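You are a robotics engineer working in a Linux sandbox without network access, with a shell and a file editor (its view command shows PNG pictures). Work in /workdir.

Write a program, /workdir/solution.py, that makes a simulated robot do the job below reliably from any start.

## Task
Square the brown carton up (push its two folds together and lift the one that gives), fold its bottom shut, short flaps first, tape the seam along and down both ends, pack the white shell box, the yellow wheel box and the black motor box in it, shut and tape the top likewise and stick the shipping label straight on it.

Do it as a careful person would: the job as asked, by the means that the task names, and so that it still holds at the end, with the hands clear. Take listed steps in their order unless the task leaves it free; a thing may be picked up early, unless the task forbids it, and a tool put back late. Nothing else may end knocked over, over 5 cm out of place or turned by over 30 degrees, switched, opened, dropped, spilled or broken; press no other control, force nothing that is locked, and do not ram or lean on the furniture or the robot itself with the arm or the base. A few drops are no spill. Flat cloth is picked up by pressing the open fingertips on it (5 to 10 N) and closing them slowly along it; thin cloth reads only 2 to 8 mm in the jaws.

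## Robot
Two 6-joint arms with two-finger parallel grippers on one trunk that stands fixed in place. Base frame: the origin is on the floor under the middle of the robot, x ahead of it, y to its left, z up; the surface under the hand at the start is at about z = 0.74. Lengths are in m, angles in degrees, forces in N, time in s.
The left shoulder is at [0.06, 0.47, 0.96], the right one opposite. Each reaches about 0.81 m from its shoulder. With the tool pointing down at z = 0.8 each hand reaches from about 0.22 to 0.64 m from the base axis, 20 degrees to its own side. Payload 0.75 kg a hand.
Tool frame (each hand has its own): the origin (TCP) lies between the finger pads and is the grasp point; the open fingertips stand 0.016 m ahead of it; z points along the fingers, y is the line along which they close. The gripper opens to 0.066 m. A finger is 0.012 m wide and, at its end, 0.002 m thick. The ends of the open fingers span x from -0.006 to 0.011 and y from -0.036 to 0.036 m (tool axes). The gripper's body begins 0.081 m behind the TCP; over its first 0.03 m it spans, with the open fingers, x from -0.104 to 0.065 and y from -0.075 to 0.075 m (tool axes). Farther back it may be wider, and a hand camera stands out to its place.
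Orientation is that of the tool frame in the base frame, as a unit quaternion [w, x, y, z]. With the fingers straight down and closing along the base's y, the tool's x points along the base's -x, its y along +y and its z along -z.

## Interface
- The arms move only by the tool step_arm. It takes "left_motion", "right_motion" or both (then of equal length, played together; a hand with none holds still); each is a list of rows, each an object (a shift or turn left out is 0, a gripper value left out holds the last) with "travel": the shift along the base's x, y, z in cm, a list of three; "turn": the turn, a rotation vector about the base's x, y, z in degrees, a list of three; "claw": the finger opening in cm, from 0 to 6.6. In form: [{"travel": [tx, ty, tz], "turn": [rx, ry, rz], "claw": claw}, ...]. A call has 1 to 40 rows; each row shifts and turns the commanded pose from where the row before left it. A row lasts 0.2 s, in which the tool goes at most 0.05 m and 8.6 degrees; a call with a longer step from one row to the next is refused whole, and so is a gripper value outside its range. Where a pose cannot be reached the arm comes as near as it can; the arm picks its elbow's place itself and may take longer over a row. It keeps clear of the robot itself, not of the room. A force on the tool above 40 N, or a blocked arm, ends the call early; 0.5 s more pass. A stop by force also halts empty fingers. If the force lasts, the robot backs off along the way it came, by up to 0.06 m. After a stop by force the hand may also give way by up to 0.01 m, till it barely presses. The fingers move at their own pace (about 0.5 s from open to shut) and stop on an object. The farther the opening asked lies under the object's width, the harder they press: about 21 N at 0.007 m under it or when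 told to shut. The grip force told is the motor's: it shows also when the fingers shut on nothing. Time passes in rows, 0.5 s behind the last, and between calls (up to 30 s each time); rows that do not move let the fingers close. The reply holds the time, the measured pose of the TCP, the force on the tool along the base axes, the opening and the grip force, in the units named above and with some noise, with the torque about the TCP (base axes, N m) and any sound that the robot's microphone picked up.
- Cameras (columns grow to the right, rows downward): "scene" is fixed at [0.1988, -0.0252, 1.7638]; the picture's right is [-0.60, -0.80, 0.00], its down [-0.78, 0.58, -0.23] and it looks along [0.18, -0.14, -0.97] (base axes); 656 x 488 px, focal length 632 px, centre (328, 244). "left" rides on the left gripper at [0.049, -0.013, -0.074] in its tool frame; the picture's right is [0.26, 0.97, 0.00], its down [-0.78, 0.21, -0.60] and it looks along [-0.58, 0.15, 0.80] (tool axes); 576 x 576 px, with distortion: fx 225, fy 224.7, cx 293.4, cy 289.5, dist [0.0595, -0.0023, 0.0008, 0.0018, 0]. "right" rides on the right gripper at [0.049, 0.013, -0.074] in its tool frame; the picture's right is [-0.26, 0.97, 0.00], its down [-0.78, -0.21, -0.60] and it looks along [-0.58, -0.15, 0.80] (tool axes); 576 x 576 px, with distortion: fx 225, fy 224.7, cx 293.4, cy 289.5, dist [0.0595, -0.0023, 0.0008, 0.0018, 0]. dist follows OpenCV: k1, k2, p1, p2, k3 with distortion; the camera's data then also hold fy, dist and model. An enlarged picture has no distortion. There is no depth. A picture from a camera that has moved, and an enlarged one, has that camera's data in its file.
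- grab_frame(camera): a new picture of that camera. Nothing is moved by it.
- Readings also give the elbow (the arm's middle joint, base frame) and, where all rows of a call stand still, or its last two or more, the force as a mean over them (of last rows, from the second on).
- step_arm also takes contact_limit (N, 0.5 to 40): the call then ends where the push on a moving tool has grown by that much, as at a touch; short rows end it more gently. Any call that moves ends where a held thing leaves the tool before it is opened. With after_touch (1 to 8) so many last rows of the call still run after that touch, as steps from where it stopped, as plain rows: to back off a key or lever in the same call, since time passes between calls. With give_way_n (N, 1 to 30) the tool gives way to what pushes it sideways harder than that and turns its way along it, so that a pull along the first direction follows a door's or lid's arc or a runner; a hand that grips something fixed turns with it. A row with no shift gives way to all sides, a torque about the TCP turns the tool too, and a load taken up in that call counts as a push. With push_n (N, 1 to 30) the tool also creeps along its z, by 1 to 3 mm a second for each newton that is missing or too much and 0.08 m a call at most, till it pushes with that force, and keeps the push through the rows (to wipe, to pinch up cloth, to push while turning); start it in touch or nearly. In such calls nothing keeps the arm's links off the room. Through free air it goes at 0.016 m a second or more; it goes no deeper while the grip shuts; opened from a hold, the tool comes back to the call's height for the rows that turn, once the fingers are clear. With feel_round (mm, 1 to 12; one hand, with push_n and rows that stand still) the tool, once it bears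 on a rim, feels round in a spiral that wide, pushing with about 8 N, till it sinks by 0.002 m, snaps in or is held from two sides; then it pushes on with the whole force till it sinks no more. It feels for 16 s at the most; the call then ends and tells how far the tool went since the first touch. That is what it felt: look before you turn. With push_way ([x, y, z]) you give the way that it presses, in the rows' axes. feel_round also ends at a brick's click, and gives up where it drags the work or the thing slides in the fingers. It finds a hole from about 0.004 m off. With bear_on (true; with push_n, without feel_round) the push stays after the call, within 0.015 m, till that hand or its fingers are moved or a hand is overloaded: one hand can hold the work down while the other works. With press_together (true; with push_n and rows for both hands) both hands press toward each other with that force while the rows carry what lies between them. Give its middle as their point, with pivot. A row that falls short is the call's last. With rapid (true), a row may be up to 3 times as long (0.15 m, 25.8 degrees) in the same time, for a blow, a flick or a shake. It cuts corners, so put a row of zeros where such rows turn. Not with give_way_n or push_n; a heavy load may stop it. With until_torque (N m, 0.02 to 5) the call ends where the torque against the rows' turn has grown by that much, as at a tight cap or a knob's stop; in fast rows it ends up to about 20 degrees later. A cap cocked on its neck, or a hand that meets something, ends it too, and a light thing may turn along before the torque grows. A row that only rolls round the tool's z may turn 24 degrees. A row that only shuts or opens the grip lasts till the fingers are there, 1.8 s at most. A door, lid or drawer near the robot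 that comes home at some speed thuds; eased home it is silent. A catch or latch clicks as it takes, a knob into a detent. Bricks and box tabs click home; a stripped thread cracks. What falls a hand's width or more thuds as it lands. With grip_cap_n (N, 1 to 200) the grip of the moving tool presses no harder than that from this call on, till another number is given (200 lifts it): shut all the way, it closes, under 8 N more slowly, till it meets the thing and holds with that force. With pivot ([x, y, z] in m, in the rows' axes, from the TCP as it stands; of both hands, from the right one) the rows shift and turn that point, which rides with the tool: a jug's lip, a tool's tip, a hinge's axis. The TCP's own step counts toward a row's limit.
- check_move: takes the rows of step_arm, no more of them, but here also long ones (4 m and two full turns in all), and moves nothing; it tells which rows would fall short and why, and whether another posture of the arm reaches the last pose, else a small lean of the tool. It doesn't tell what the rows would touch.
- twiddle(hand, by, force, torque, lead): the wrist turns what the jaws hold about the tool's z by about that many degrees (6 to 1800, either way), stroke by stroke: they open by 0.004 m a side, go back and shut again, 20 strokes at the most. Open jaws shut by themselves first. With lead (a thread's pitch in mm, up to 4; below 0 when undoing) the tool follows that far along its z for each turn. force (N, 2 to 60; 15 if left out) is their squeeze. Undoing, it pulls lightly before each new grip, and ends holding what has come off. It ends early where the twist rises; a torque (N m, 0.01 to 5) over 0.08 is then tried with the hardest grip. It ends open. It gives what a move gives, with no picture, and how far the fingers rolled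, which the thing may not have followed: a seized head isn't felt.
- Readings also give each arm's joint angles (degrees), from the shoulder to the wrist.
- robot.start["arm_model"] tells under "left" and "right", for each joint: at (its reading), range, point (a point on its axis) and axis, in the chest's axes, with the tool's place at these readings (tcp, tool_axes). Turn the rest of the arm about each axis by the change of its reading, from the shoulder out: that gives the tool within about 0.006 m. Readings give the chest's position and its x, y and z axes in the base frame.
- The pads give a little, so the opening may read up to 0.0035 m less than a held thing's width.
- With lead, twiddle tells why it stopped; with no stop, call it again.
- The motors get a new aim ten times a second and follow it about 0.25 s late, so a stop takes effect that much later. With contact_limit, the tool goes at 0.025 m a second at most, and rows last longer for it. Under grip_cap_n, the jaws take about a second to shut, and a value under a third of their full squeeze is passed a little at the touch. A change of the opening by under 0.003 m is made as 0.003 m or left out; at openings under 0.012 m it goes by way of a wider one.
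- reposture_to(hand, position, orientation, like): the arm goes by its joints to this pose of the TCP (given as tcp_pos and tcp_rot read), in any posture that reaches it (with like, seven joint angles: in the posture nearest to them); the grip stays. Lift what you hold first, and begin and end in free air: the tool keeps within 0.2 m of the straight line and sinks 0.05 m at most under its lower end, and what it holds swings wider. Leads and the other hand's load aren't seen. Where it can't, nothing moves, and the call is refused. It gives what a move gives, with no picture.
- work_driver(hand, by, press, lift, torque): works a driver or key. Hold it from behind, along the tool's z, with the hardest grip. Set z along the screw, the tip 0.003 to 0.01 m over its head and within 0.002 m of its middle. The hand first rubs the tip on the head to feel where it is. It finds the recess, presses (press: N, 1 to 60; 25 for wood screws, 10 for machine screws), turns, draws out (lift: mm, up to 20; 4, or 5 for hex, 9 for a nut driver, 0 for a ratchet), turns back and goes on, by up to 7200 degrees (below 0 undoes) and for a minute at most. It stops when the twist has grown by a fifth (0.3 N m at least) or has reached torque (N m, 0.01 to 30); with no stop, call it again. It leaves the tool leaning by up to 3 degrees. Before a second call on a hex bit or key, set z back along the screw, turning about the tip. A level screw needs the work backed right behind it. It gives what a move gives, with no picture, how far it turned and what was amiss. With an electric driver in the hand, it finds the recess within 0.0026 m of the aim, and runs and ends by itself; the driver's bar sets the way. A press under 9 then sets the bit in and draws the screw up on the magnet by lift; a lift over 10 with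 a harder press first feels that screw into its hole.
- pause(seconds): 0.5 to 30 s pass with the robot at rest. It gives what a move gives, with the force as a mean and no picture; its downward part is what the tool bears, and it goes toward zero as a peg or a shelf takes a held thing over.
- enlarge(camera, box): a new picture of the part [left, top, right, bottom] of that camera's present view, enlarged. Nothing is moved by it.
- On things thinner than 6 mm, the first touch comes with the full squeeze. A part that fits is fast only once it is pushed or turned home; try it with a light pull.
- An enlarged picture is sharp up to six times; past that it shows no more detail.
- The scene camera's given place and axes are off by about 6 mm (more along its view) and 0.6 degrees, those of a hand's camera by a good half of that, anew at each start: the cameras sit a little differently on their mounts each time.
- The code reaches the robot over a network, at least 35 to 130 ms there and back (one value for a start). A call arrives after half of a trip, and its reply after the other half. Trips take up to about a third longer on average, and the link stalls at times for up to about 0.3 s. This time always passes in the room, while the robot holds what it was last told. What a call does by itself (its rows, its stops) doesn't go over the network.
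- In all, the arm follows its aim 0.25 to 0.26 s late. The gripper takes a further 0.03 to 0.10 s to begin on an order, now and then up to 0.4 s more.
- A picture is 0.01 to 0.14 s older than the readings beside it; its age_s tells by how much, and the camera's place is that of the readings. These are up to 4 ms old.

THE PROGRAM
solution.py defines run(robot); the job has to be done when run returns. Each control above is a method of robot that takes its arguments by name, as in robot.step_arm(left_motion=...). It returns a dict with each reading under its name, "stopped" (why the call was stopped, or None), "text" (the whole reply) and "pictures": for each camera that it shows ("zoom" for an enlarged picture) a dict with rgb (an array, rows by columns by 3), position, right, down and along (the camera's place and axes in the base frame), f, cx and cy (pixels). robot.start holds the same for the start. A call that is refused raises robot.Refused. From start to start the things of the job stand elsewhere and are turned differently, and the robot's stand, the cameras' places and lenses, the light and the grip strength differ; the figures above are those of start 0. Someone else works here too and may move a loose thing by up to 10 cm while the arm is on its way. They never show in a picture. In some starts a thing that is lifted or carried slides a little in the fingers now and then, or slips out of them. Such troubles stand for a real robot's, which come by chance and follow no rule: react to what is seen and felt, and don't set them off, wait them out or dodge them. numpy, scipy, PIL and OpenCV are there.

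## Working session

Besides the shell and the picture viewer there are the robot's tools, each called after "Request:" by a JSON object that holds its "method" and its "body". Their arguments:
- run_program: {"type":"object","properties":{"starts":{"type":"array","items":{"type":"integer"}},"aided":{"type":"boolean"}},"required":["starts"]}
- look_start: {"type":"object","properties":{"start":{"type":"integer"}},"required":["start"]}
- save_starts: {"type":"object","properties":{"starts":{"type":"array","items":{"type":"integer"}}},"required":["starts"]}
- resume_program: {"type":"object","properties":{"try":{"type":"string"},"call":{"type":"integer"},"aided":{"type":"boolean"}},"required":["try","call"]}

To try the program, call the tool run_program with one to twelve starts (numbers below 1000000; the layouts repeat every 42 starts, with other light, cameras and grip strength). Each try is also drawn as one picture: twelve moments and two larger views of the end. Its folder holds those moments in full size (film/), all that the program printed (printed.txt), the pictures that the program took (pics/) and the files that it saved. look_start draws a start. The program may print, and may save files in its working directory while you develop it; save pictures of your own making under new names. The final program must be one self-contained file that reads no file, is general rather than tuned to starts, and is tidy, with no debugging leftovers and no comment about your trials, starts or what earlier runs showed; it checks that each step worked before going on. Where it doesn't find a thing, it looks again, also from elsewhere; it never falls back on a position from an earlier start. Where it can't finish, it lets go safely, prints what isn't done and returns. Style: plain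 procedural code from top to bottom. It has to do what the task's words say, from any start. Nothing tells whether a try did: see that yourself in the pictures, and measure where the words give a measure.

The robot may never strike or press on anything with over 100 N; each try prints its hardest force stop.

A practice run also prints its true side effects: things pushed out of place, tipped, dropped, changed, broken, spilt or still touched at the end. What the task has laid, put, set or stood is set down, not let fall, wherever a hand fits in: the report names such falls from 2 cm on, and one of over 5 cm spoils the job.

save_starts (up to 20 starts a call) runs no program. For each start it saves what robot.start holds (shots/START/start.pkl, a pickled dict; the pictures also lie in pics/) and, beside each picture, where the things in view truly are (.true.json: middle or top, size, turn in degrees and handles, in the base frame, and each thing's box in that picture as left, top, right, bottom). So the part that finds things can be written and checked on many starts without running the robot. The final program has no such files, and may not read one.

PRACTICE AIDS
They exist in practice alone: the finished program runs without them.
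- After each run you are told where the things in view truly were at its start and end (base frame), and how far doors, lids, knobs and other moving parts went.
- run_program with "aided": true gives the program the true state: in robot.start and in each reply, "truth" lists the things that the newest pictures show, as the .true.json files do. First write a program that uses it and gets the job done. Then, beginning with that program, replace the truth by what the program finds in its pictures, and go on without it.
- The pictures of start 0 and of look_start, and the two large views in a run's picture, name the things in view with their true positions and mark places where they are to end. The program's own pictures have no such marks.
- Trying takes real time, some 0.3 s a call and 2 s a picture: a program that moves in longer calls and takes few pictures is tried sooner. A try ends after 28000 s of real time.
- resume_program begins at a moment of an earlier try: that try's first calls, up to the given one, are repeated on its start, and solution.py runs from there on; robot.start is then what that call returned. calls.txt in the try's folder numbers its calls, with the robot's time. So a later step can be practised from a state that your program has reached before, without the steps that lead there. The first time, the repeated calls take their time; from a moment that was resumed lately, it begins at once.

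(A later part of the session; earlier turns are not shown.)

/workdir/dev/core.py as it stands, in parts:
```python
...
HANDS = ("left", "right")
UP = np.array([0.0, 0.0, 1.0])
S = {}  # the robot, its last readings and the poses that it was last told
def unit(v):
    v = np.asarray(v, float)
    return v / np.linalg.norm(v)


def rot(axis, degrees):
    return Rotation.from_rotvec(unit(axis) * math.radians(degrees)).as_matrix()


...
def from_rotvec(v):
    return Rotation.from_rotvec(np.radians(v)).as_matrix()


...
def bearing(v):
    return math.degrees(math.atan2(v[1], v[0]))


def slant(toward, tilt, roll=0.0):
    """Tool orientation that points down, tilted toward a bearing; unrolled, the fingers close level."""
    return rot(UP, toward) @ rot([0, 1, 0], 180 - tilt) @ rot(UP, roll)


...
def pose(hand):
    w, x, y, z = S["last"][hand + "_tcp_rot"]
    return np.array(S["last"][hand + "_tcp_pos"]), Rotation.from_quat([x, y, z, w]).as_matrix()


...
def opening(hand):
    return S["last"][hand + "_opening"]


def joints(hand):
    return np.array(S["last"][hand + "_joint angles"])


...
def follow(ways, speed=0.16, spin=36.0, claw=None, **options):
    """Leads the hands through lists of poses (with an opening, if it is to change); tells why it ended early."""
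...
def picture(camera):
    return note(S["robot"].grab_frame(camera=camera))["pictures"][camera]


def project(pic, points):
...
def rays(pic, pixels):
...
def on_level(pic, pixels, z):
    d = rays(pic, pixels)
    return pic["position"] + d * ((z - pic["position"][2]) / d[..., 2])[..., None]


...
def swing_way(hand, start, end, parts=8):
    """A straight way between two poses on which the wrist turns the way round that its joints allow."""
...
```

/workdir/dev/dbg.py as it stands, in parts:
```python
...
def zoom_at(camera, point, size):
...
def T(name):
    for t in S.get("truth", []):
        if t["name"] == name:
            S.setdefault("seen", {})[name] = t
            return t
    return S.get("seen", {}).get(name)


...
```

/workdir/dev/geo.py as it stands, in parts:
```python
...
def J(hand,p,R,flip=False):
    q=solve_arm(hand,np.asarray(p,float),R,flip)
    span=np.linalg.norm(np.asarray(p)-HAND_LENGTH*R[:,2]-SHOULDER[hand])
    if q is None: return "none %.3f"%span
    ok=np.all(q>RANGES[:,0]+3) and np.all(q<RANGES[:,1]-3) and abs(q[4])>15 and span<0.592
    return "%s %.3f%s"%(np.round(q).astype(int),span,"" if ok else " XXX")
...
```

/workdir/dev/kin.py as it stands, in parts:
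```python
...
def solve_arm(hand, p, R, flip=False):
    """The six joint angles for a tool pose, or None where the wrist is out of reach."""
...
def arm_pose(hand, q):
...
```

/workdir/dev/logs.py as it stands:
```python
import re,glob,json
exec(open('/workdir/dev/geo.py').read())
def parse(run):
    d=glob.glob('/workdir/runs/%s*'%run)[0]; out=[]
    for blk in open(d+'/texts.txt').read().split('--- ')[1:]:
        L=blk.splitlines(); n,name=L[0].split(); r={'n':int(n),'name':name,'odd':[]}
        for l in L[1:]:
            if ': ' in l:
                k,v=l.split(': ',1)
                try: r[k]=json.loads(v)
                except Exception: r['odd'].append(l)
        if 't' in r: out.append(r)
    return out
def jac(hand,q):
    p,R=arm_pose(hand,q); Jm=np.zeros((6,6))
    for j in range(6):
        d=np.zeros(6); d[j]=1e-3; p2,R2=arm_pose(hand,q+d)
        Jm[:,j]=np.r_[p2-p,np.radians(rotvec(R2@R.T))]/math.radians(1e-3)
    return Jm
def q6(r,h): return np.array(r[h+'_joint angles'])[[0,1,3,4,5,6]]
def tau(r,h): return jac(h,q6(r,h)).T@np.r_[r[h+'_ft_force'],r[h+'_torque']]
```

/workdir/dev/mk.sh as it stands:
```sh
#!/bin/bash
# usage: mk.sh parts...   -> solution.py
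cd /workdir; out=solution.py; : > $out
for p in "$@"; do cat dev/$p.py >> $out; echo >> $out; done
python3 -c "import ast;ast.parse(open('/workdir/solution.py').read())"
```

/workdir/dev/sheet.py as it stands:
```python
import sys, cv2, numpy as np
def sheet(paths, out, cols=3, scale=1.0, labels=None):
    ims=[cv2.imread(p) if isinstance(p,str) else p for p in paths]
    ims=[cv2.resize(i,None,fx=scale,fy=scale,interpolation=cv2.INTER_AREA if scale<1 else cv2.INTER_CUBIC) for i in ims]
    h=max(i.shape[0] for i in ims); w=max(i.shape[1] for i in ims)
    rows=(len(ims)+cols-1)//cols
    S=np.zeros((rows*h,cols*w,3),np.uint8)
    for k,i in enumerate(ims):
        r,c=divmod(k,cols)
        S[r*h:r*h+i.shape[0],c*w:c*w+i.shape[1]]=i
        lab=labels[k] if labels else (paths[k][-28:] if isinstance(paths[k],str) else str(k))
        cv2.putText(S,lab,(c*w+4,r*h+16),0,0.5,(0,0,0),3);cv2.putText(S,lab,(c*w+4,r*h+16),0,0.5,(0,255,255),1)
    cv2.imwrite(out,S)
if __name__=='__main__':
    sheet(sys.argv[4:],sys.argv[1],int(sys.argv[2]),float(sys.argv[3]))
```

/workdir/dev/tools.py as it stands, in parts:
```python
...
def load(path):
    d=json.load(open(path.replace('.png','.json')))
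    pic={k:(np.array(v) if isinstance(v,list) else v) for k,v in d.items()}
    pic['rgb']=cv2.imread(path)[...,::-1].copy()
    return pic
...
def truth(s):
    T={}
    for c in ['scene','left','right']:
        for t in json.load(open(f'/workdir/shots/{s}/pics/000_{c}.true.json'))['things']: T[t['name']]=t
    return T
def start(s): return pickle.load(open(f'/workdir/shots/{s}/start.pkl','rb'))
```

View /workdir/dev/out/a.png

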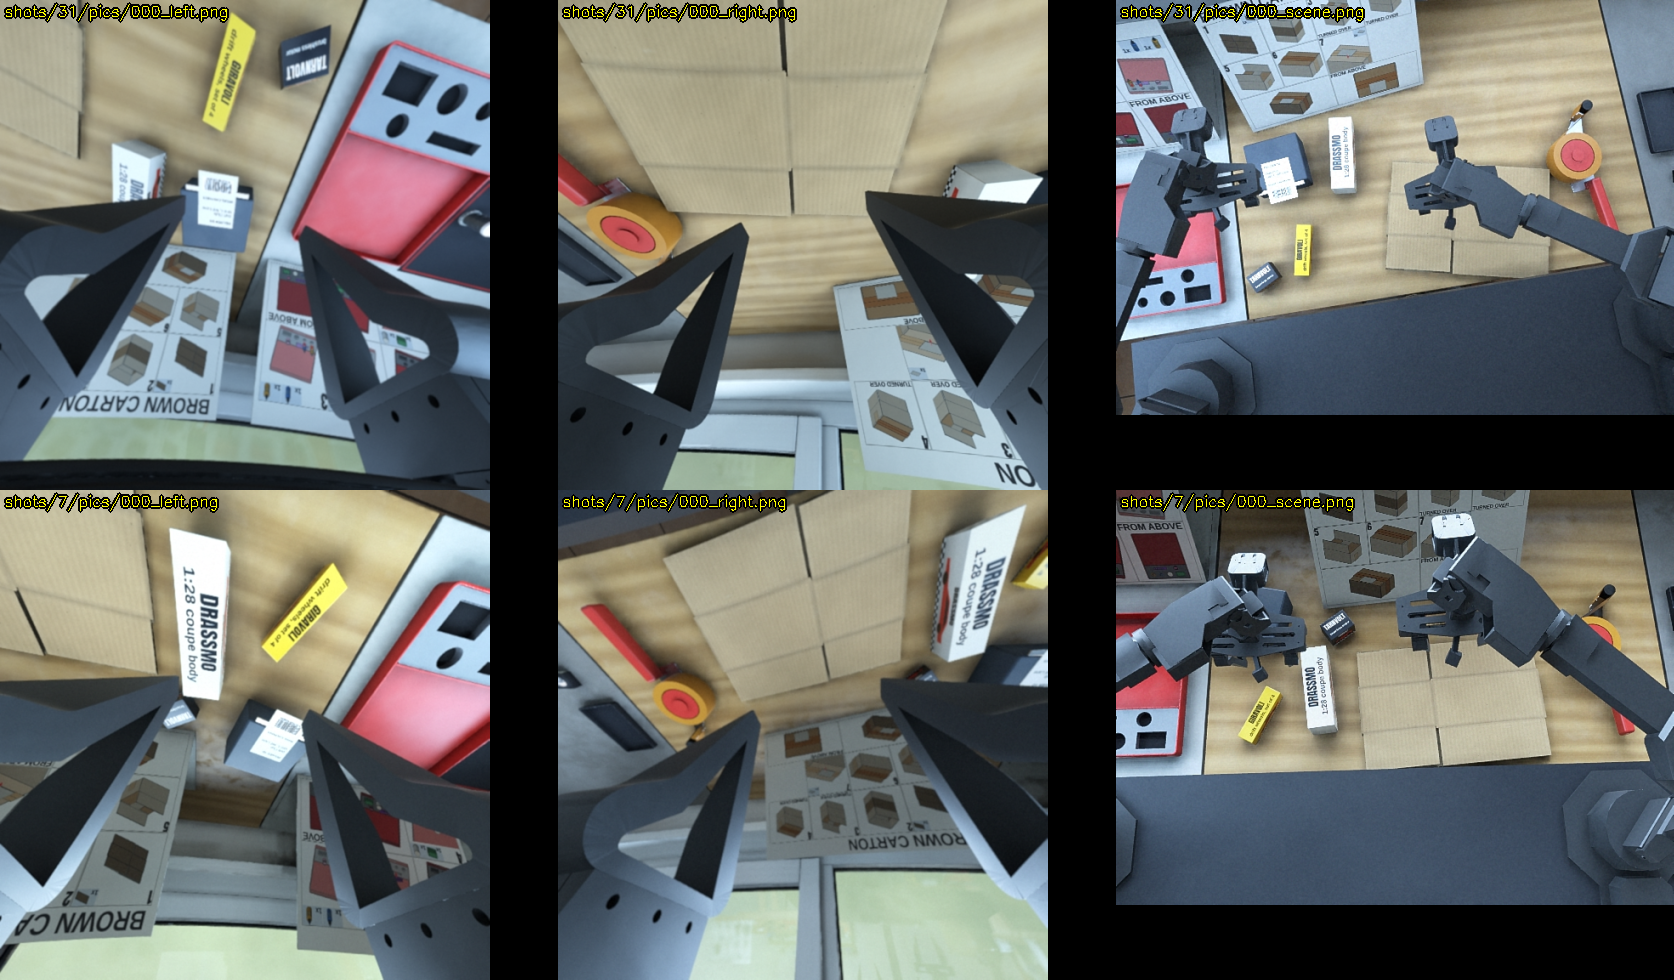

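```bash
cd /workdir; cat > dev/t.py <<'EOF'
from tools import *
A=[];B=[]
for s in range(60):
    st=start(s); p=st['pictures']['scene']; c=on_level(p,[p['cx'],p['cy']],0.75)
    A.append(np.r_[p['position'],c[:2],p['f'],bearing(p['right']),p['rgb'].shape[:2]]); B.append(np.r_[st['left_tcp_pos'],st['right_tcp_pos'],st['pictures']['left']['f'],st['pictures']['left']['rgb'].shape[:2],st['chest position']])
A=np.array(A);B=np.array(B)
for M in (A,B):
    print(M.min(0));print(np.median(M,0));print(M.max(0))
print(st.keys()); print(st['arm_model']['right'])
EOF
cd dev; python3 t.py
```

```text
[  -0.1166   -0.8907    1.3896    0.3262   -0.1841  452.8    -168.971   488.      656.    ]
[  0.1852  -0.0147   1.7511   0.4291  -0.0618 602.55   -96.8898 488.     656.    ]
[  0.3536   0.7118   2.076    0.5591   0.0886 670.4    -17.3134 488.     656.    ]
[  0.2602   0.0005   0.9637   0.2639  -0.4078   0.9637 225.     576.     576.      -0.0002  -0.0002   0.9597]
[  0.3322   0.1351   1.0381   0.3438  -0.1348   1.0268 225.     576.     576.       0.       0.       0.96  ]
[  0.4745   0.3895   1.0942   0.4448  -0.0007   1.0966 225.     576.     576.       0.0002   0.0002   0.9602]
dict_keys(['stopped', 'text', 't', 'left_tcp_pos', 'left_tcp_rot', 'left_ft_force', 'left_torque', 'left_opening', 'left_gripper_force', 'left_joint angles', 'left_elbow', 'right_tcp_pos', 'right_tcp_rot', 'right_ft_force', 'right_torque', 'right_opening', 'right_gripper_force', 'right_joint angles', 'right_elbow', 'chest position', 'chest axes', 'pictures', 'arm_model'])
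{'at': [54.2, 28.15, 0.0, 55.21, 0.0, 97.45, 54.13], 'range': [[-175.0, 175.0], [-104.0, 70.0], [0.0, 0.0], [2.0, 178.0], [-175.0, 175.0], [-105.0, 126.0], [-175.0, 175.0]], 'point': [[0.06, -0.47, -0.0481], [0.06, -0.47, 0.0], [0.06, -0.47, 0.0], [0.1735, -0.3126, 0.2364], [0.2897, -0.1515, 0.2596], [0.3478, -0.0709, 0.2711], [0.3469, -0.0721, 0.1664]], 'axis': [[0.0, 0.0, 1.0], [-0.8111, 0.5849, 0.0], [0.0, 0.0, 0.0], [-0.8111, 0.5849, 0.0], [0.581, 0.8057, 0.1156], [-0.8111, 0.5849, 0.0001], [-0.0084, -0.0115, -0.9999]], 'slides': [False, False, False, False, False, False, False], 'tcp': [0.3462, -0.0732, 0.0714], 'tool_axes': [[-1.0, -0.0005, 0.0076], [-0.0006, 0.9999, -0.0115], [-0.0076, -0.0115, -0.9999]]}
```

```bash
cd /workdir; cat > dev/t.py <<'EOF'
exec(open('/workdir/dev/geo.py').read())
for x,y,z,a,t,r in [(0.33,-0.20,1.05,30,10,0),(0.30,-0.16,1.15,5,40,-35),(0.40,-0.15,1.0,30,35,40),(0.44,-0.30,0.98,70,50,10),(0.30,-0.36,1.02,20,30,-60),(0.40,-0.2,1.05,100,10,60),(0.47,-0.2,1.2,40,45,0),(0.25,-0.25,0.98,-10,20,-30),(0.28,-0.5,1.12,0,10,0)]:
    print(J("right",np.array([x,y,z]),slant(a,t,r)),J("left",np.array([x,-y,z]),slant(-a,t,-r)))
EOF
python3 dev/t.py
cat > dev/x.py <<'EOF'
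def body():
    log=[]
    for x,y,z,a,t,r in [(0.33,-0.20,1.05,30,10,0),(0.30,-0.16,1.15,5,40,-35),(0.40,-0.15,1.0,30,35,40),(0.44,-0.30,0.98,70,50,10),(0.30,-0.36,1.02,20,30,-60),(0.40,-0.2,1.05,100,10,60),(0.47,-0.2,1.2,40,45,0),(0.25,-0.25,0.98,-10,20,-30),(0.28,-0.5,1.12,0,10,0)]:
        goals={"right":(np.array([x,y,z]),slant(a,t,r)),"left":(np.array([x,-y,z]),slant(-a,t,-r))}
        follow({h:swing_way(h,S["aim"][h],g) for h,g in goals.items()},speed=0.22,spin=40)
        for h in HANDS: log.append(dict(hand=h,pic=picture(h),pose=pose(h),q=joints(h),truth=S["truth"]))
    log.append(dict(hand="scene",pic=picture("scene"),truth=S["truth"]))
    log.append(dict(hand="scene",pic=zoom_at("scene",[0.45,0,0.78],0.5),truth=S["truth"]))
    pickle.dump(log,open("cal.pkl","wb"))
EOF
dev/mk.sh core kin close dbg gundbg x
```

```text
[46 -2 95 -3 77 17] 0.451 [46 -2 95 -3 77 17] 0.451
[ 69  -7  90 -36  80  30] 0.469 [ 69  -7  90 -36  80  30] 0.469
[ 47   2 106 -16  39  67] 0.410 [ 47   2 106 -16  39  67] 0.410
[  5   2 118  60  53 -91] 0.361 [  5   2 118  60  53 -91] 0.361
[ 27 -37 135  -5  52 -51] 0.285 [ 27 -37 135  -5  52 -51] 0.285
[34 12 77  9 87 -6] 0.507 [34 12 77  9 87 -6] 0.507
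[ 31   1  74   7  61 -10] 0.518 [ 31   1  74   7  61 -10] 0.518
[ 62 -15 124 -21  66  50] 0.335 [ 62 -15 124 -21  66  50] 0.335
[ -9 -31 108   2  93  -9] 0.403 [ -9 -31 108   2  93  -9] 0.403
```

Request:
{"method": "run_program", "body": {"starts": [31,20,2], "aided": true}}

```text
start 31: the program ran to its end; ended at 24 s after 29 calls; force stops 0; side effects: none; picture: runs/052_start31/film.png
truly, at the start (base frame, m): brown carton middle [0.342, -0.055, 0.742], turned -103.0 degrees; white shell box middle [0.509, 0.133, 0.774], turned -6.0 degrees; brown carton inside top [0.299, -0.045, 0.818], turned -103.0 degrees; yellow wheel box middle [0.314, 0.252, 0.755], turned -10.0 degrees; black motor box middle [0.267, 0.345, 0.758], turned -62.0 degrees; shipping label middle [0.466, 0.273, 0.815], turned -83.0 degrees; brown carton left wall middle [0.35, -0.02, 0.748], turned to 2.0 degrees (shut 90.0, open 0.0); brown carton left top flap middle [0.433, -0.039, 0.748], turned to 0.0 degrees (shut 90.0, open 0.0); brown carton front top flap middle [0.429, -0.074, 0.742], turned to 0.0 degrees (shut 90.0, open 0.0); brown carton left bottom flap middle [0.267, -0.002, 0.748], turned to 0.0 degrees (shut 90.0, open 0.0); brown carton front bottom flap middle [0.256, -0.035, 0.742], turned to 0.0 degrees (shut 90.0, open 0.0); brown carton back wall middle [0.31, -0.201, 0.751], turned to 178.0 degrees (shut 90.0, open 0.0); brown carton back top flap middle [0.396, -0.22, 0.751], turned to 0.0 degrees (shut 90.0, open 0.0); brown carton back bottom flap middle [0.223, -0.182, 0.751], turned to 0.0 degrees (shut 90.0, open 0.0); label feeder middle [0.504, 0.278, 0.777], turned -83.0 degrees; red tape gun middle [0.389, -0.399, 0.769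], turned 7.0 degrees
truly, at the end (base frame, m): brown carton middle [0.342, -0.055, 0.742], turned -103.0 degrees; white shell box middle [0.509, 0.133, 0.774], turned -6.0 degrees; brown carton inside top [0.299, -0.045, 0.818], turned -103.0 degrees; yellow wheel box middle [0.314, 0.252, 0.755], turned -10.0 degrees; black motor box middle [0.267, 0.345, 0.758], turned -62.0 degrees; shipping label middle [0.466, 0.273, 0.815], turned -83.0 degrees; gold trophy middle [0.255, -0.635, 0.777], turned -84.0 degrees; silver trophy middle [0.345, -0.635, 0.777], turned -99.0 degrees; red tote middle [0.375, 0.57, 0.754], turned -90.0 degrees; red tape gun middle [0.389, -0.399, 0.769], turned 7.0 degrees
truly, parts that move: brown carton left wall turns from 90 (shut) to 0 (open) degrees: 2 at the start, 2 to 2 on the way, 2 at the end; brown carton left top flap turns from 90 (shut) to 0 (open) degrees: 0 at the start, 0 to 0 on the way, 0 at the end; brown carton front top flap turns from 90 (shut) to 0 (open) degrees: 0 at the start, 0 to 0 on the way, 0 at the end; brown carton left bottom flap turns from 90 (shut) to 0 (open) degrees: 0 at the start, 0 to 0 on the way, 0 at the end; brown carton front bottom flap turns from 90 (shut) to 0 (open) degrees: 0 at the start, 0 to 0 on the way, 0 at the end; brown carton back wall turns from 90 (shut) to 0 (open) degrees: 178 at the start, 178 to 178 on the way, 178 at the end; brown carton back top flap turns from 90 (shut) to 0 (open) degrees: 0 at the start, 0 to 0 on the way, 0 at the end; brown carton back bottom flap turns from 90 (shut) to 0 (open) degrees: 0 at the start, 0 to 0 on the way, 0 at the end
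## END call 29

start 20: the program ran to its end; ended at 24 s after 29 calls; force stops 0; side effects: none; picture: runs/052_start20/film.png
truly, at the start (base frame, m): brown carton middle [0.468, -0.072, 0.742], turned -90.0 degrees; white shell box middle [0.364, 0.331, 0.774], turned 2.0 degrees; brown carton inside top [0.424, -0.072, 0.818], turned -90.0 degrees; yellow wheel box middle [0.452, 0.115, 0.755], turned 3.0 degrees; black motor box middle [0.568, 0.14, 0.758], turned 54.0 degrees; shipping label middle [0.523, 0.258, 0.815], turned -85.0 degrees; brown carton front bottom flap middle [0.38, -0.072, 0.742], turned to 0.0 degrees (shut 90.0, open 0.0); brown carton left bottom flap middle [0.383, -0.037, 0.748], turned to 0.0 degrees (shut 90.0, open 0.0); brown carton back bottom flap middle [0.38, -0.222, 0.751], turned to 0.0 degrees (shut 90.0, open 0.0); brown carton left wall middle [0.468, -0.037, 0.748], turned to 2.0 degrees (shut 90.0, open 0.0); brown carton back wall middle [0.469, -0.222, 0.751], turned to 178.0 degrees (shut 90.0, open 0.0); brown carton left top flap middle [0.553, -0.037, 0.748], turned to 0.0 degrees (shut 90.0, open 0.0); brown carton front top flap middle [0.557, -0.072, 0.742], turned to 0.0 degrees (shut 90.0, open 0.0); brown carton back top flap middle [0.558, -0.222, 0.751], turned to 0.0 degrees (shut 90.0, open 0.0); red tape gun middle [0.439, -0.449, 0.769], turned 7.0 degrees
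truly, at the end (base frame, m): brown carton middle [0.468, -0.072, 0.742], turned -90.0 degrees; white shell box middle [0.364, 0.331, 0.774], turned 2.0 degrees; brown carton inside top [0.424, -0.072, 0.818], turned -90.0 degrees; yellow wheel box middle [0.452, 0.115, 0.755], turned 3.0 degrees; black motor box middle [0.568, 0.14, 0.758], turned 54.0 degrees; shipping label middle [0.523, 0.258, 0.815], turned -85.0 degrees; red tote middle [0.425, 0.52, 0.754], turned -90.0 degrees; gold trophy middle [0.305, -0.685, 0.777], turned -84.0 degrees; red tape gun middle [0.439, -0.449, 0.769], turned 7.0 degrees; silver trophy middle [0.395, -0.685, 0.777], turned -99.0 degrees; clear wheel tube middle [0.443, 0.712, 0.766], turned -92.0 degrees; purple step gauge middle [0.31, 0.759, 0.756], turned -87.0 degrees
truly, parts that move: brown carton front bottom flap turns from 90 (shut) to 0 (open) degrees: 0 at the start, 0 to 0 on the way, 0 at the end; brown carton left bottom flap turns from 90 (shut) to 0 (open) degrees: 0 at the start, 0 to 0 on the way, 0 at the end; brown carton back bottom flap turns from 90 (shut) to 0 (open) degrees: 0 at the start, 0 to 0 on the way, 0 at the end; brown carton left wall turns from 90 (shut) to 0 (open) degrees: 2 at the start, 2 to 2 on the way, 2 at the end; brown carton back wall turns from 90 (shut) to 0 (open) degrees: 178 at the start, 178 to 178 on the way, 178 at the end; brown carton left top flap turns from 90 (shut) to 0 (open) degrees: 0 at the start, 0 to 0 on the way, 0 at the end; brown carton front top flap turns from 90 (shut) to 0 (open) degrees: 0 at the start, 0 to 0 on the way, 0 at the end; brown carton back top flap turns from 90 (shut) to 0 (open) degrees: 0 at the start, 0 to 0 on the way, 0 at the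 end
## END call 29

start 2: the program ran to its end; ended at 26 s after 29 calls; force stops 0; side effects: none; picture: runs/052_start2/film.png
truly, at the start (base frame, m): brown carton middle [0.361, -0.221, 0.742], turned -95.0 degrees; white shell box middle [0.459, -0.053, 0.774], turned -176.0 degrees; brown carton inside top [0.317, -0.217, 0.818], turned -95.0 degrees; yellow wheel box middle [0.319, -0.005, 0.755], turned -122.0 degrees; black motor box middle [0.43, 0.104, 0.758], turned 174.0 degrees; shipping label middle [0.535, 0.117, 0.815], turned -91.0 degrees; brown carton back top flap middle [0.435, -0.379, 0.751], turned to 0.0 degrees (shut 90.0, open 0.0); brown carton back wall middle [0.347, -0.37, 0.751], turned to 178.0 degrees (shut 90.0, open 0.0); brown carton back bottom flap middle [0.259, -0.362, 0.751], turned to 0.0 degrees (shut 90.0, open 0.0); brown carton front top flap middle [0.45, -0.23, 0.742], turned to 0.0 degrees (shut 90.0, open 0.0); brown carton left top flap middle [0.449, -0.194, 0.748], turned to 0.0 degrees (shut 90.0, open 0.0); red tape gun middle [0.439, -0.599, 0.769], turned 7.0 degrees; brown carton left wall middle [0.365, -0.186, 0.748], turned to 2.0 degrees (shut 90.0, open 0.0); brown carton left bottom flap middle [0.28, -0.178, 0.748], turned to 0.0 degrees (shut 90.0, open 0.0); label feeder middle [0.573, 0.116, 0.777], turned -91.0 degrees; brown carton front bottom flap middle [0.273, -0.213, 0.742], turned to 0.0 degrees (shut 90.0, open 0.0)
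truly, at the end (base frame, m): white shell box middle [0.459, -0.053, 0.774], turned -176.0 degrees; brown carton inside top [0.317, -0.217, 0.818], turned -95.0 degrees; yellow wheel box middle [0.319, -0.005, 0.755], turned -122.0 degrees; black motor box middle [0.43, 0.104, 0.758], turned 174.0 degrees; shipping label middle [0.535, 0.117, 0.815], turned -91.0 degrees; purple step gauge middle [0.31, 0.609, 0.756], turned -87.0 degrees; brown carton back bottom flap middle [0.259, -0.362, 0.751], turned to 0.0 degrees (shut 90.0, open 0.0); brown carton back wall middle [0.347, -0.37, 0.751], turned to 178.0 degrees (shut 90.0, open 0.0); clear wheel tube middle [0.443, 0.562, 0.766], turned -92.0 degrees; red tape gun middle [0.439, -0.599, 0.769], turned 7.0 degrees; red tote middle [0.425, 0.37, 0.754], turned -90.0 degrees; green battery tin middle [0.375, 0.656, 0.759], turned -95.0 degrees; blue cleaner bottle middle [0.452, 0.622, 0.778], turned -87.0 degrees; brown carton back top flap middle [0.435, -0.379, 0.751], turned to 0.0 degrees (shut 90.0, open 0.0); yellow oil bottle middle [0.445, 0.68, 0.781], turned -93.0 degrees
truly, parts that move: brown carton back top flap turns from 90 (shut) to 0 (open) degrees: 0 at the start, 0 to 0 on the way, 0 at the end; brown carton back wall turns from 90 (shut) to 0 (open) degrees: 178 at the start, 178 to 178 on the way, 178 at the end; brown carton back bottom flap turns from 90 (shut) to 0 (open) degrees: 0 at the start, 0 to 0 on the way, 0 at the end; brown carton front top flap turns from 90 (shut) to 0 (open) degrees: 0 at the start, 0 to 0 on the way, 0 at the end; brown carton left top flap turns from 90 (shut) to 0 (open) degrees: 0 at the start, 0 to 0 on the way, 0 at the end; brown carton left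 wall turns from 90 (shut) to 0 (open) degrees: 2 at the start, 2 to 2 on the way, 2 at the end; brown carton left bottom flap turns from 90 (shut) to 0 (open) degrees: 0 at the start, 0 to 0 on the way, 0 at the end; brown carton front bottom flap turns from 90 (shut) to 0 (open) degrees: 0 at the start, 0 to 0 on the way, 0 at the end
## END call 29
```

```bash
cd /workdir; python3 dev/sheet.py dev/out/a.png 5 0.55 $(ls runs/052_start20/pics/*.png | sort -V); ls runs/052_start20/pics | head -4; cat runs/052_start20/pics/*zoom*.json | tr -d '\n ' | cut -c1-400
```

```text
000_left.json
000_left.png
000_right.json
000_right.png
{"position":[0.2532,0.2304,1.7393],"right":[-0.6717,-0.7408,0.0],"down":[-0.7178,0.6509,-0.2471],"along":[0.1831,-0.166,-0.969],"f":979.7,"cx":291.0,"cy":297.4,"age_s":0.038}
```

View /workdir/dev/out/a.png

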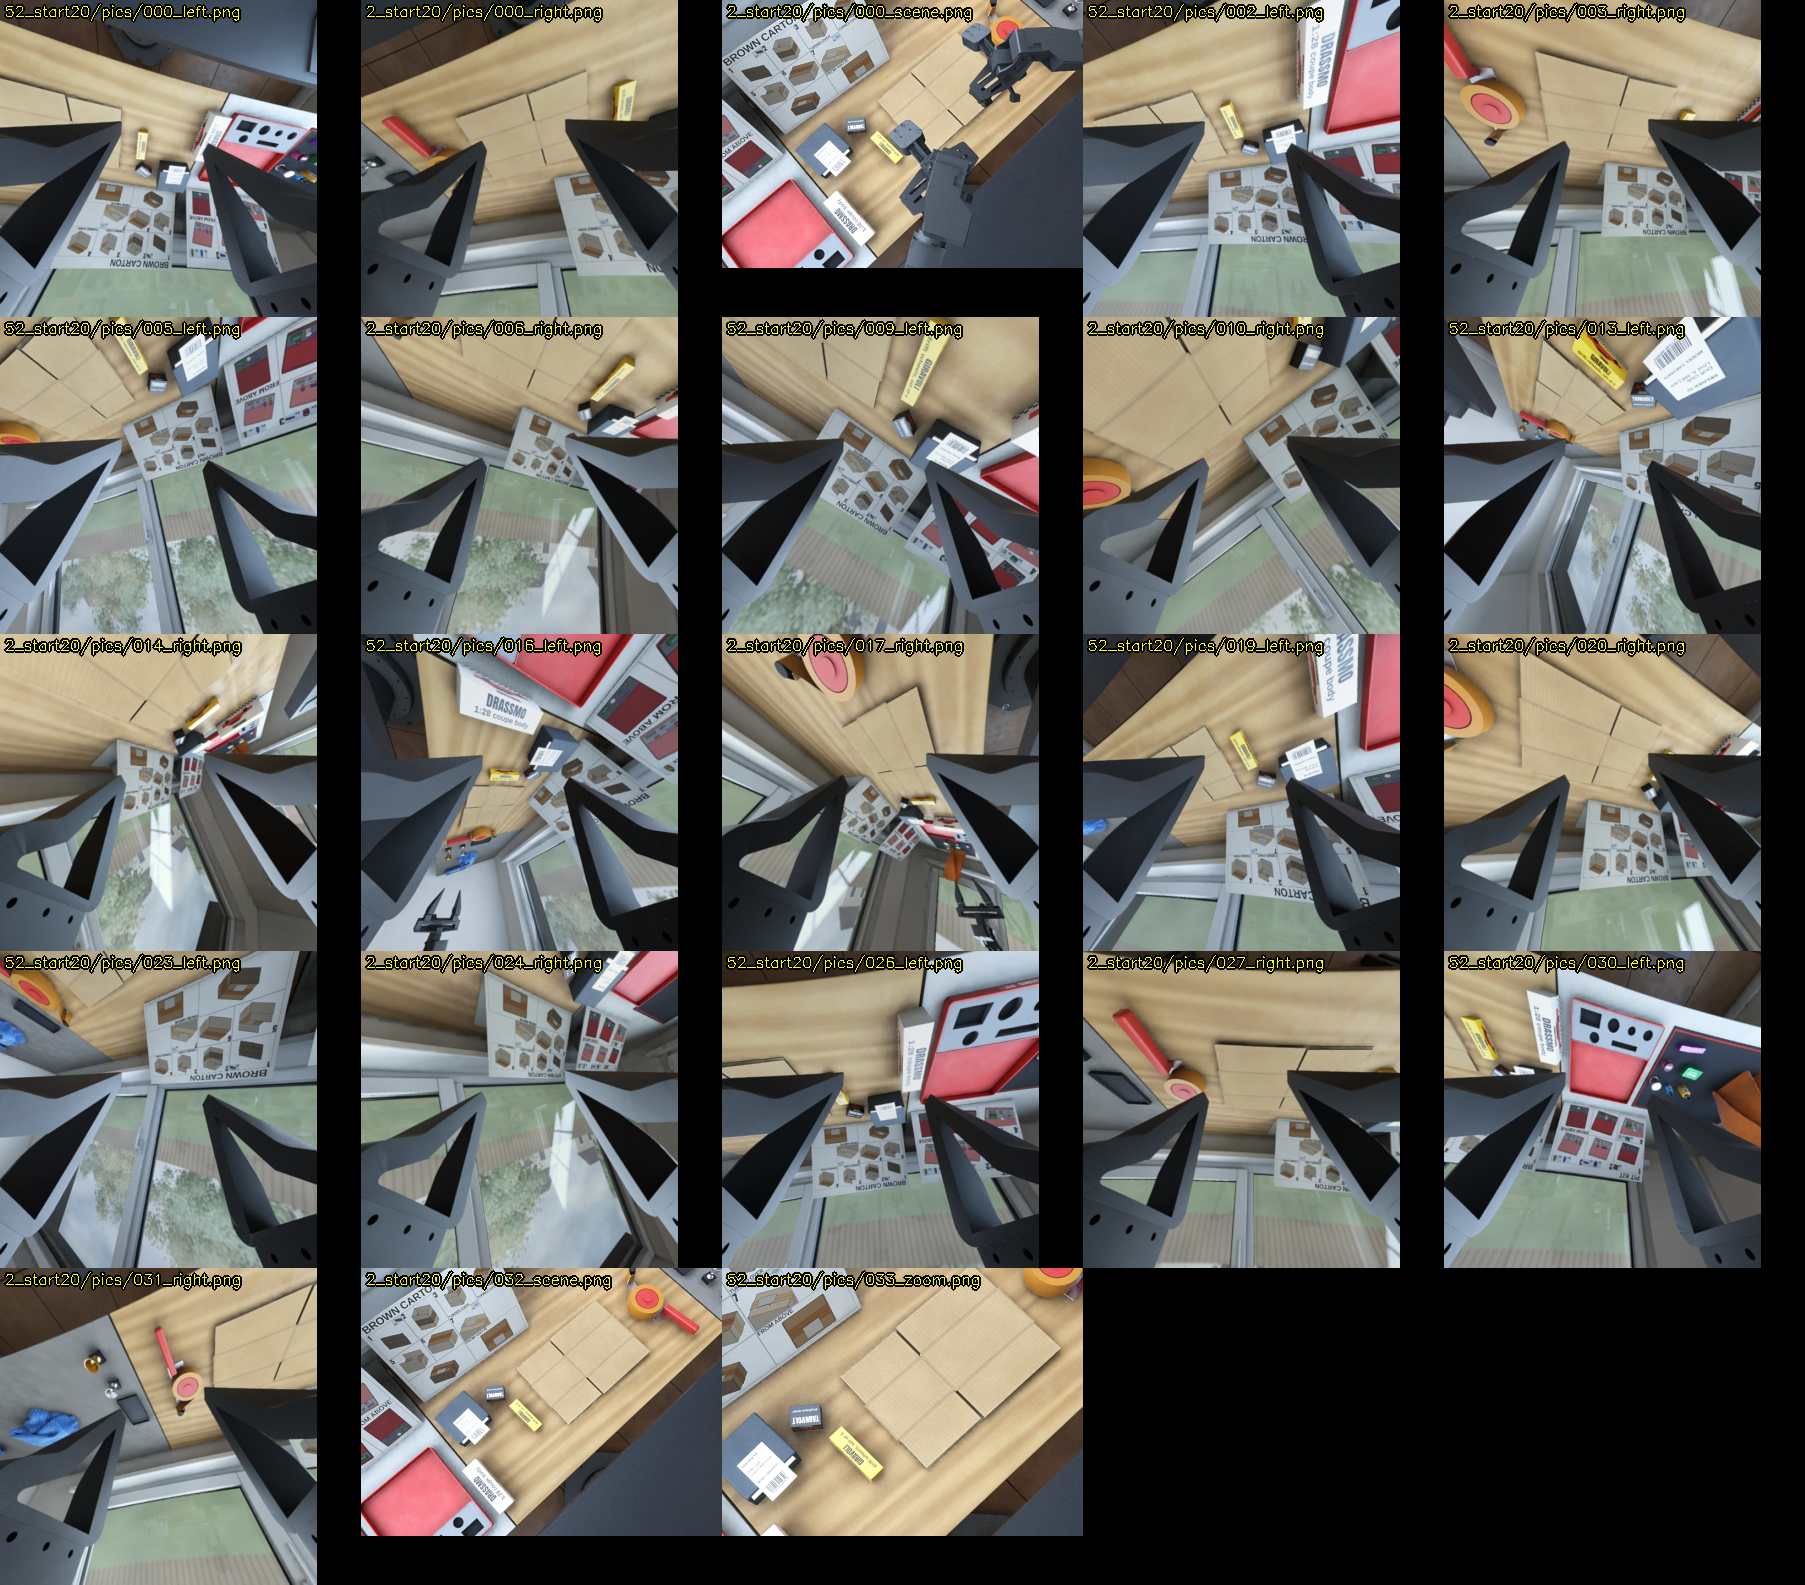

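```bash
cd /workdir; cat > dev/cal.py <<'EOF'


def finger_outlines(hand):
    """Corner points of both fingers, as they stand now."""
    p, R = pose(hand)
    outlines = []
    for side in (1, -1):
        corners = [[x * half, side * (opening(hand) / 2 + out), 0.018 - back] for x in (1, -1)
                   for back, half, outs in ((0, 0.009, (-0.002, 0.004)), (0.06, 0.029, (-0.002, 0.026)),
                                            (0.085, 0.029, (-0.002, 0.026))) for out in outs]
        outlines.append(p + np.array(corners) @ R.T)
    return outlines


def free_of(pic, outlines):
    """Mask of the pixels that none of these convex bodies hides."""
    mask = np.full(pic["rgb"].shape[:2], 255, np.uint8)
    for corners in outlines:
        shares = np.linspace(0, 1, 9)[:, None, None, None]
        points = (corners[:, None] * shares + corners[None] * (1 - shares)).reshape(-1, 3)
        offset = points - pic["position"]
        points = points[offset @ pic["along"] > 0.3 * np.linalg.norm(offset, axis=1)]
        if len(points) > 2:
            cv2.fillConvexPoly(mask, cv2.convexHull(np.round(project(pic, points)).astype(np.int32)), 0)
    return mask


def landmarks(pic, mask):
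    """Unit rays to the picture's corner-like spots, and their descriptions."""
    height, width = mask.shape
    axes = np.array([pic["right"], pic["down"], pic["along"]])
    border = rays(pic, [[0, pic["cy"]], [width, pic["cy"]], [pic["cx"], 0], [pic["cx"], height]]) @ axes.T
    border = 1.08 * border[:, :2] / (np.linalg.norm(border, axis=1) + 1)[:, None]
    step = 1 / (3.2 * pic["f"])

    def directions(u, v):
        return np.stack([2 * u, 2 * v, 1 - u * u - v * v], -1) / (1 + u * u + v * v)[..., None] @ axes

    grid = np.meshgrid(np.arange(border[0, 0], border[1, 0], step), np.arange(border[2, 1], border[3, 1], step))
    source = (project(pic, pic["position"] + directions(*grid)) - 0.5).astype(np.float32)
    grey = cv2.remap(cv2.cvtColor(pic["rgb"], cv2.COLOR_RGB2GRAY), source, None, cv2.INTER_CUBIC,
                     borderMode=cv2.BORDER_REPLICATE)
    allowed = cv2.erode(cv2.remap(mask, source, None, cv2.INTER_NEAREST), np.ones((11, 11), np.uint8))
    spots, descriptions = cv2.SIFT_create(1500, contrastThreshold=0.015, enable_precise_upscale=True) \
        .detectAndCompute(grey, allowed)
    if len(spots) < 2:
        return np.zeros((0, 3)), np.zeros((0, 128), np.float32)
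    at = np.array([spot.pt for spot in spots]) * step + [border[0, 0], border[2, 1]]
    return directions(at[:, 0], at[:, 1]), np.sqrt(descriptions / descriptions.sum(1, keepdims=True))


def ray_gap(a, b, base):
    """The angle by which two rays, from places that lie base apart, miss each other."""
    across = np.sum(np.cross(base, a) ** 2 + np.cross(base, b) ** 2, axis=-1)
    return np.degrees(np.sum(np.cross(a, b) * base, axis=-1) / np.sqrt(across + 1e-12))


def pair_up(views):
    """Landmarks that two views share: the views' numbers and both rays."""
    pairs = []
    for i, one in enumerate(views):
        for j, two in enumerate(views[:i]):
            base = two["pic"]["position"] - one["pic"]["position"]
            if np.linalg.norm(base) < 0.03 or min(len(one["rays"]), len(two["rays"])) < 2:
                continue
            distance = np.sqrt(np.maximum(2 - 2 * one["looks"] @ two["looks"].T, 0))
            best = distance.argmin(1)
            nearest = np.partition(distance, 1, axis=1)
            a, b = one["rays"], two["rays"][best]
            keep = (nearest[:, 0] < 0.8 * nearest[:, 1]) & (distance.argmin(0)[best] == np.arange(len(best)))
            keep &= (np.abs(ray_gap(a, b, base)) < 10) & ((a - b) @ unit(base) > -0.15)
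            pairs += [(i, j, *both) for both in zip(a[keep], b[keep])]
    return [np.array(column) for column in zip(*pairs)]


def camera_error(view, errors):
    """The true place of a view's camera, and the turn from its told axes to the true ones."""
    position, mount = view["pic"]["position"], errors[view["camera"]]
    if view["camera"] == "scene":
        return position + mount[:3], from_rotvec(mount[3:6])
    (p, R), (q, Q) = arm_pose(view["camera"], view["joints"]), arm_pose(view["camera"], view["joints"] + mount[6:])
    return q + Q @ (R.T @ (position - p) + mount[:3]), Q @ from_rotvec(mount[3:6]) @ R.T


def fit_errors(views):
    """How far the joints' zeros and the cameras' mounts are off, from landmarks seen in several views."""
    first, second, a, b = pair_up(views)
    mount, arm = [0.002] * 3 + [0.25] * 3, [2.0, 1.5, 1.5, 3.0, 3.0, 3.0]
    spread = np.array((mount + arm) * 2 + [0.006] * 3 + [0.5] * 3 + ([0.0005] * 3 + [0.08] * 3) * len(views))

    def errors(x):
        return dict(zip(HANDS + ("scene",), np.split((x * spread)[:30], [12, 24])))

    def cameras(x):
        found = [camera_error(view, errors(x)) for view in views]
        own = (x * spread)[30:].reshape(-1, 6)
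        return np.array([c[0] for c in found]) + own[:, :3], from_rotvec(own[:, 3:]) @ np.array([c[1] for c in found])

    def gaps(x):
        places, turns = cameras(x)
        return ray_gap(np.einsum("nij,nj->ni", turns[first], a), np.einsum("nij,nj->ni", turns[second], b),
                       places[second] - places[first])

    x = np.zeros(len(spread))
    for tolerance in (4, 3, 2, 1.4, 1, 0.7, 0.5, 0.35, 0.25, 0.18, 0.15, 0.15, 0.15):
        free = 30 if tolerance > 0.3 else len(x)
        gap = gaps(x)
        slopes = np.column_stack([(gaps(x + 1e-3 * e) - gap) / 1e-3 for e in np.eye(len(x))[:free]])
        weight = 1 / (1 + (gap / tolerance) ** 2) ** 2 / tolerance ** 2
        firmness = slopes.T @ (slopes * weight[:, None]) + np.eye(free)
        x[:free] -= np.linalg.solve(firmness, slopes.T @ (weight * gap) + x[:free])
    doubt = dict(zip(HANDS + ("scene",), np.split(np.sqrt(np.diag(np.linalg.inv(firmness)))[:30] * spread[:30], [12, 24])))
    S["dbg"] = (first, second, gaps(x), (x * spread)[30:].reshape(-1, 6))
    return errors(x), doubt
EOF
cat > dev/t.py <<'EOF'
exec(open('/workdir/dev/logs.py').read()); exec(open('/workdir/dev/cal.py').read())
import pickle,time
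np.set_printoptions(precision=2, suppress=True, linewidth=200)
def mkviews(s,run='052'):
    log=pickle.load(open('/workdir/runs/%s_start%d/cal.pkl'%(run,s),'rb')); views=[]
    for r in log:
        pic={k:(np.array(v) if isinstance(v,list) else v) for k,v in r['pic'].items()}; h=r['hand']; v=dict(camera=h,pic=pic)
        if h!='scene':
            v['joints']=solve_arm(h,*r['pose']); x,y,z,w=Rotation.from_matrix(r['pose'][1]).as_quat()
            S['last']={h+'_tcp_pos':r['pose'][0],h+'_tcp_rot':[w,x,y,z],h+'_opening':0.066}
        v['mask']=free_of(pic,finger_outlines(h) if h!='scene' else [])
        v['rays'],v['looks']=landmarks(pic,v['mask']); views.append(v)
    return views
if __name__=="__main__":
  for s in (31,20,2):
    t=time.time(); views=mkviews(s); t1=time.time(); e,d=fit_errors(views)
    f,g,gap,own=S['dbg']; ok=np.abs(gap)<0.3
    print(s,"t %.1f %.1f"%(t1-t,time.time()-t1),len(gap),ok.sum(),"rms %.3f"%gap[ok].std(),"inl/view",np.bincount(np.r_[f[ok],g[ok]]))
    sc=np.r_[[1000]*3,[1]*9]
    for k in e: print("  ",k,e[k]*sc[:len(e[k])],"+-",d[k]*sc[:len(e[k])])
    print("   own",own.std(0)*sc[:6])
  im=views[3]['pic']['rgb'][...,::-1].copy(); im[views[3]['mask']==0,2]=160; im2=views[2]['pic']['rgb'][...,::-1].copy(); im2[views[2]['mask']==0,2]=160; cv2.imwrite('/workdir/dev/out/a.png',np.hstack([im,im2]))
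EOF
python3 dev/t.py
```

```text
31 t 12.1 16.3 13209 10593 rms 0.073 inl/view [1508 1414 1651 1298 1759  787  716  943  771 1056 1244 1571 1669 1522 1391  386  352   56  715  377]
   left [ 4.51  1.86 -4.78  0.31  0.28 -0.04 -0.76 -0.46  0.22  1.95  1.24  0.33] +- [0.44 0.49 0.57 0.06 0.06 0.25 0.09 0.11 0.13 0.05 0.07 0.26]
   right [ 1.54  2.05 -0.02  0.04 -0.04 -0.02  1.51  0.1  -0.02 -4.36  1.37 -0.64] +- [0.56 0.58 0.67 0.07 0.06 0.25 0.08 0.14 0.16 0.05 0.08 0.26]
   scene [-1.14  0.46 -7.9  -0.15  0.01  0.31] +- [2.51 2.11 1.43 0.13 0.16 0.1 ]
   own [0.28 0.12 0.19 0.04 0.05 0.02]
20 t 10.9 17.3 14054 11486 rms 0.070 inl/view [1805 1434 2031 1747 1754  843  786  944  882  786 1358 1548 1584 1705 1584  323  455   69  914  420]
   left [-2.88 -1.71  3.75 -0.2   0.07  0.04 -0.33 -0.39  0.01 -0.12  1.57 -1.17] +- [0.42 0.46 0.58 0.06 0.05 0.25 0.09 0.11 0.13 0.05 0.07 0.26]
   right [-1.17 -1.47  0.04 -0.   -0.02  0.04  0.34 -0.29  0.05  0.25 -0.25  3.13] +- [0.55 0.56 0.66 0.06 0.06 0.25 0.08 0.14 0.16 0.05 0.08 0.26]
   scene [-0.19 -1.88  5.89 -0.41 -0.48  0.59] +- [2.6  1.89 1.56 0.12 0.17 0.1 ]
   own [0.14 0.12 0.13 0.04 0.02 0.02]
2 t 10.5 15.7 10096 7758 rms 0.074 inl/view [ 815 1207 1040 1327  806 1109  463  753  612  679  852 1214  686 1074  408 1011  238  147  574  501]
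   left [ 4.42  5.3  -2.26 -0.15 -0.1  -0.07  0.01 -0.2   0.22  2.35 -2.33 -1.43] +- [0.47 0.54 0.65 0.06 0.05 0.25 0.08 0.13 0.15 0.05 0.08 0.26]
   right [-0.84  0.74  1.17  0.39  0.12 -0.02 -1.89 -0.37  0.27  3.74  0.62 -0.92] +- [0.47 0.52 0.63 0.06 0.05 0.25 0.08 0.13 0.15 0.05 0.08 0.26]
   scene [-6.36 -5.63 -1.86 -0.06  0.38 -1.71] +- [1.38 1.87 1.64 0.12 0.1  0.1 ]
   own [0.26 0.26 0.17 0.06 0.07 0.03]
```

```bash
cd /workdir; cp dev/t.py dev/calt.py; cat > dev/t.py <<'EOF'
__name__="x"; exec(open('/workdir/dev/calt.py').read())
from tools import truth
from scipy.optimize import least_squares
def fixed(view,e):
    p,Q=camera_error(view,e); pic=dict(view['pic']); pic['position']=p
    for k in ('right','down','along'): pic[k]=Q@pic[k]
    return pic
for s in (31,20,2):
    views=mkviews(s); e,d=fit_errors(views); pickle.dump((views,e),open('/workdir/dev/out/cal%d.pkl'%s,'wb'))
    first,second,a,b=pair_up(views); C=[camera_error(v,e) for v in views]
    P=np.array([c[0] for c in C]); Q=np.array([c[1] for c in C])
    a=np.einsum('nij,nj->ni',Q[first],a); b=np.einsum('nij,nj->ni',Q[second],b); t=P[second]-P[first]
    n=np.cross(a,b); s1=np.sum(np.cross(t,b)*n,1)/np.sum(n*n,1); X=P[first]+a*s1[:,None]
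    ok=(np.abs(ray_gap(a,b,t))<0.2)&(np.linalg.norm(n,axis=1)>0.25)&(s1>0); X=X[ok]; T_=truth(s)
    for nm in ('white shell box','yellow wheel box','black motor box','shipping label'):
        c=T_[nm]; L=(X-c['centre'])@rot(UP,c['yaw']); hs=np.array(c['size'])/2
        m=(np.abs(L[:,0])<hs[0]-.004)&(np.abs(L[:,1])<hs[1]-.004)&(np.abs(L[:,2]-hs[2])<0.012)
        print(s,nm,m.sum(),"dz %.1f"%(1000*np.median(L[m,2]-hs[2])))
    if s!=2:
        log=pickle.load(open('runs/051_start%d/gun.pkl'%s,'rb')); log=[r for r in log[7:] if r['F'][2]<3]; D=[]
        for r in log:
            p,R=arm_pose('right',solve_arm('right',*r['pose'],r['q'][5]<0)+e['right'][6:]); D.append((np.array(r['gun']['centre'])+r['gun']['handles'][0]-2*p)@R*500)
        D=np.array(D); print(D.mean(0),D.std(0)); print((D-D.mean(0))[:13].T.round(0))
    tiles=[]
    for k in (0,1,10,11,19):
        pic=fixed(views[k],e); im=cv2.resize(pic['rgb'][...,::-1],None,fx=2,fy=2,interpolation=cv2.INTER_CUBIC)
        for nm in ('white shell box','yellow wheel box','shipping label'):
            c=T_[nm]; hs=np.array(c['size'])/2; W=np.array(c['centre'])+(np.array([[1,1,1],[1,-1,1],[-1,-1,1],[-1,1,1]])*hs)@rot(UP,c['yaw']).T
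            for u in project(pic,W)*2: cv2.circle(im,tuple(np.round(u*16-8).astype(int)),24,(0,0,255),-1,cv2.LINE_AA,4)
        u=(project(pic,T_['yellow wheel box']['centre'])*2).astype(int); u=np.clip(u,190,[im.shape[1]-190,im.shape[0]-190]); tiles.append(im[u[1]-190:u[1]+190,u[0]-190:u[0]+190])
    rows=np.vstack([rows,np.hstack(tiles)]) if s!=31 else np.hstack(tiles)
cv2.imwrite('/workdir/dev/out/a.png',rows)
EOF
python3 dev/t.py
```

```text
31 white shell box 248 dz 0.9
31 yellow wheel box 200 dz -0.3
31 black motor box 80 dz -0.1
31 shipping label 163 dz 1.4
[  5.5498 -10.6207   0.4001] [2.8266 1.8574 1.0437]
[[-5. -4. -1. -3. -3. -1. -0.  1.  1.  2.  4.  4.  3.]
 [ 5.  3.  6. -0.  0. -1. -0. -0. -1. -1.  1.  2. -0.]
 [-5. -1.  1. -0.  0.  0.  0.  0.  0.  0.  1.  0.  1.]]
20 white shell box 442 dz 1.2
20 yellow wheel box 240 dz 2.7
20 black motor box 83 dz 2.8
20 shipping label 62 dz 2.8
[ 15.3053 -11.8223  -4.9274] [1.2884 0.9521 1.4936]
[[-2.  1.  1. -2. -2. -0.  1.  1.  1.  1.  1.  2.  2.]
 [-0. -0. -1. -1. -1. -1. -0. -0. -0.  0.  2.  2.  1.]
 [ 2.  1.  1. -3. -2. -2. -1.  0.  0.  1.  2.  2.  2.]]
2 white shell box 134 dz 1.1
2 yellow wheel box 148 dz 0.5
2 black motor box 74 dz 0.5
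2 shipping label 41 dz 0.3
```

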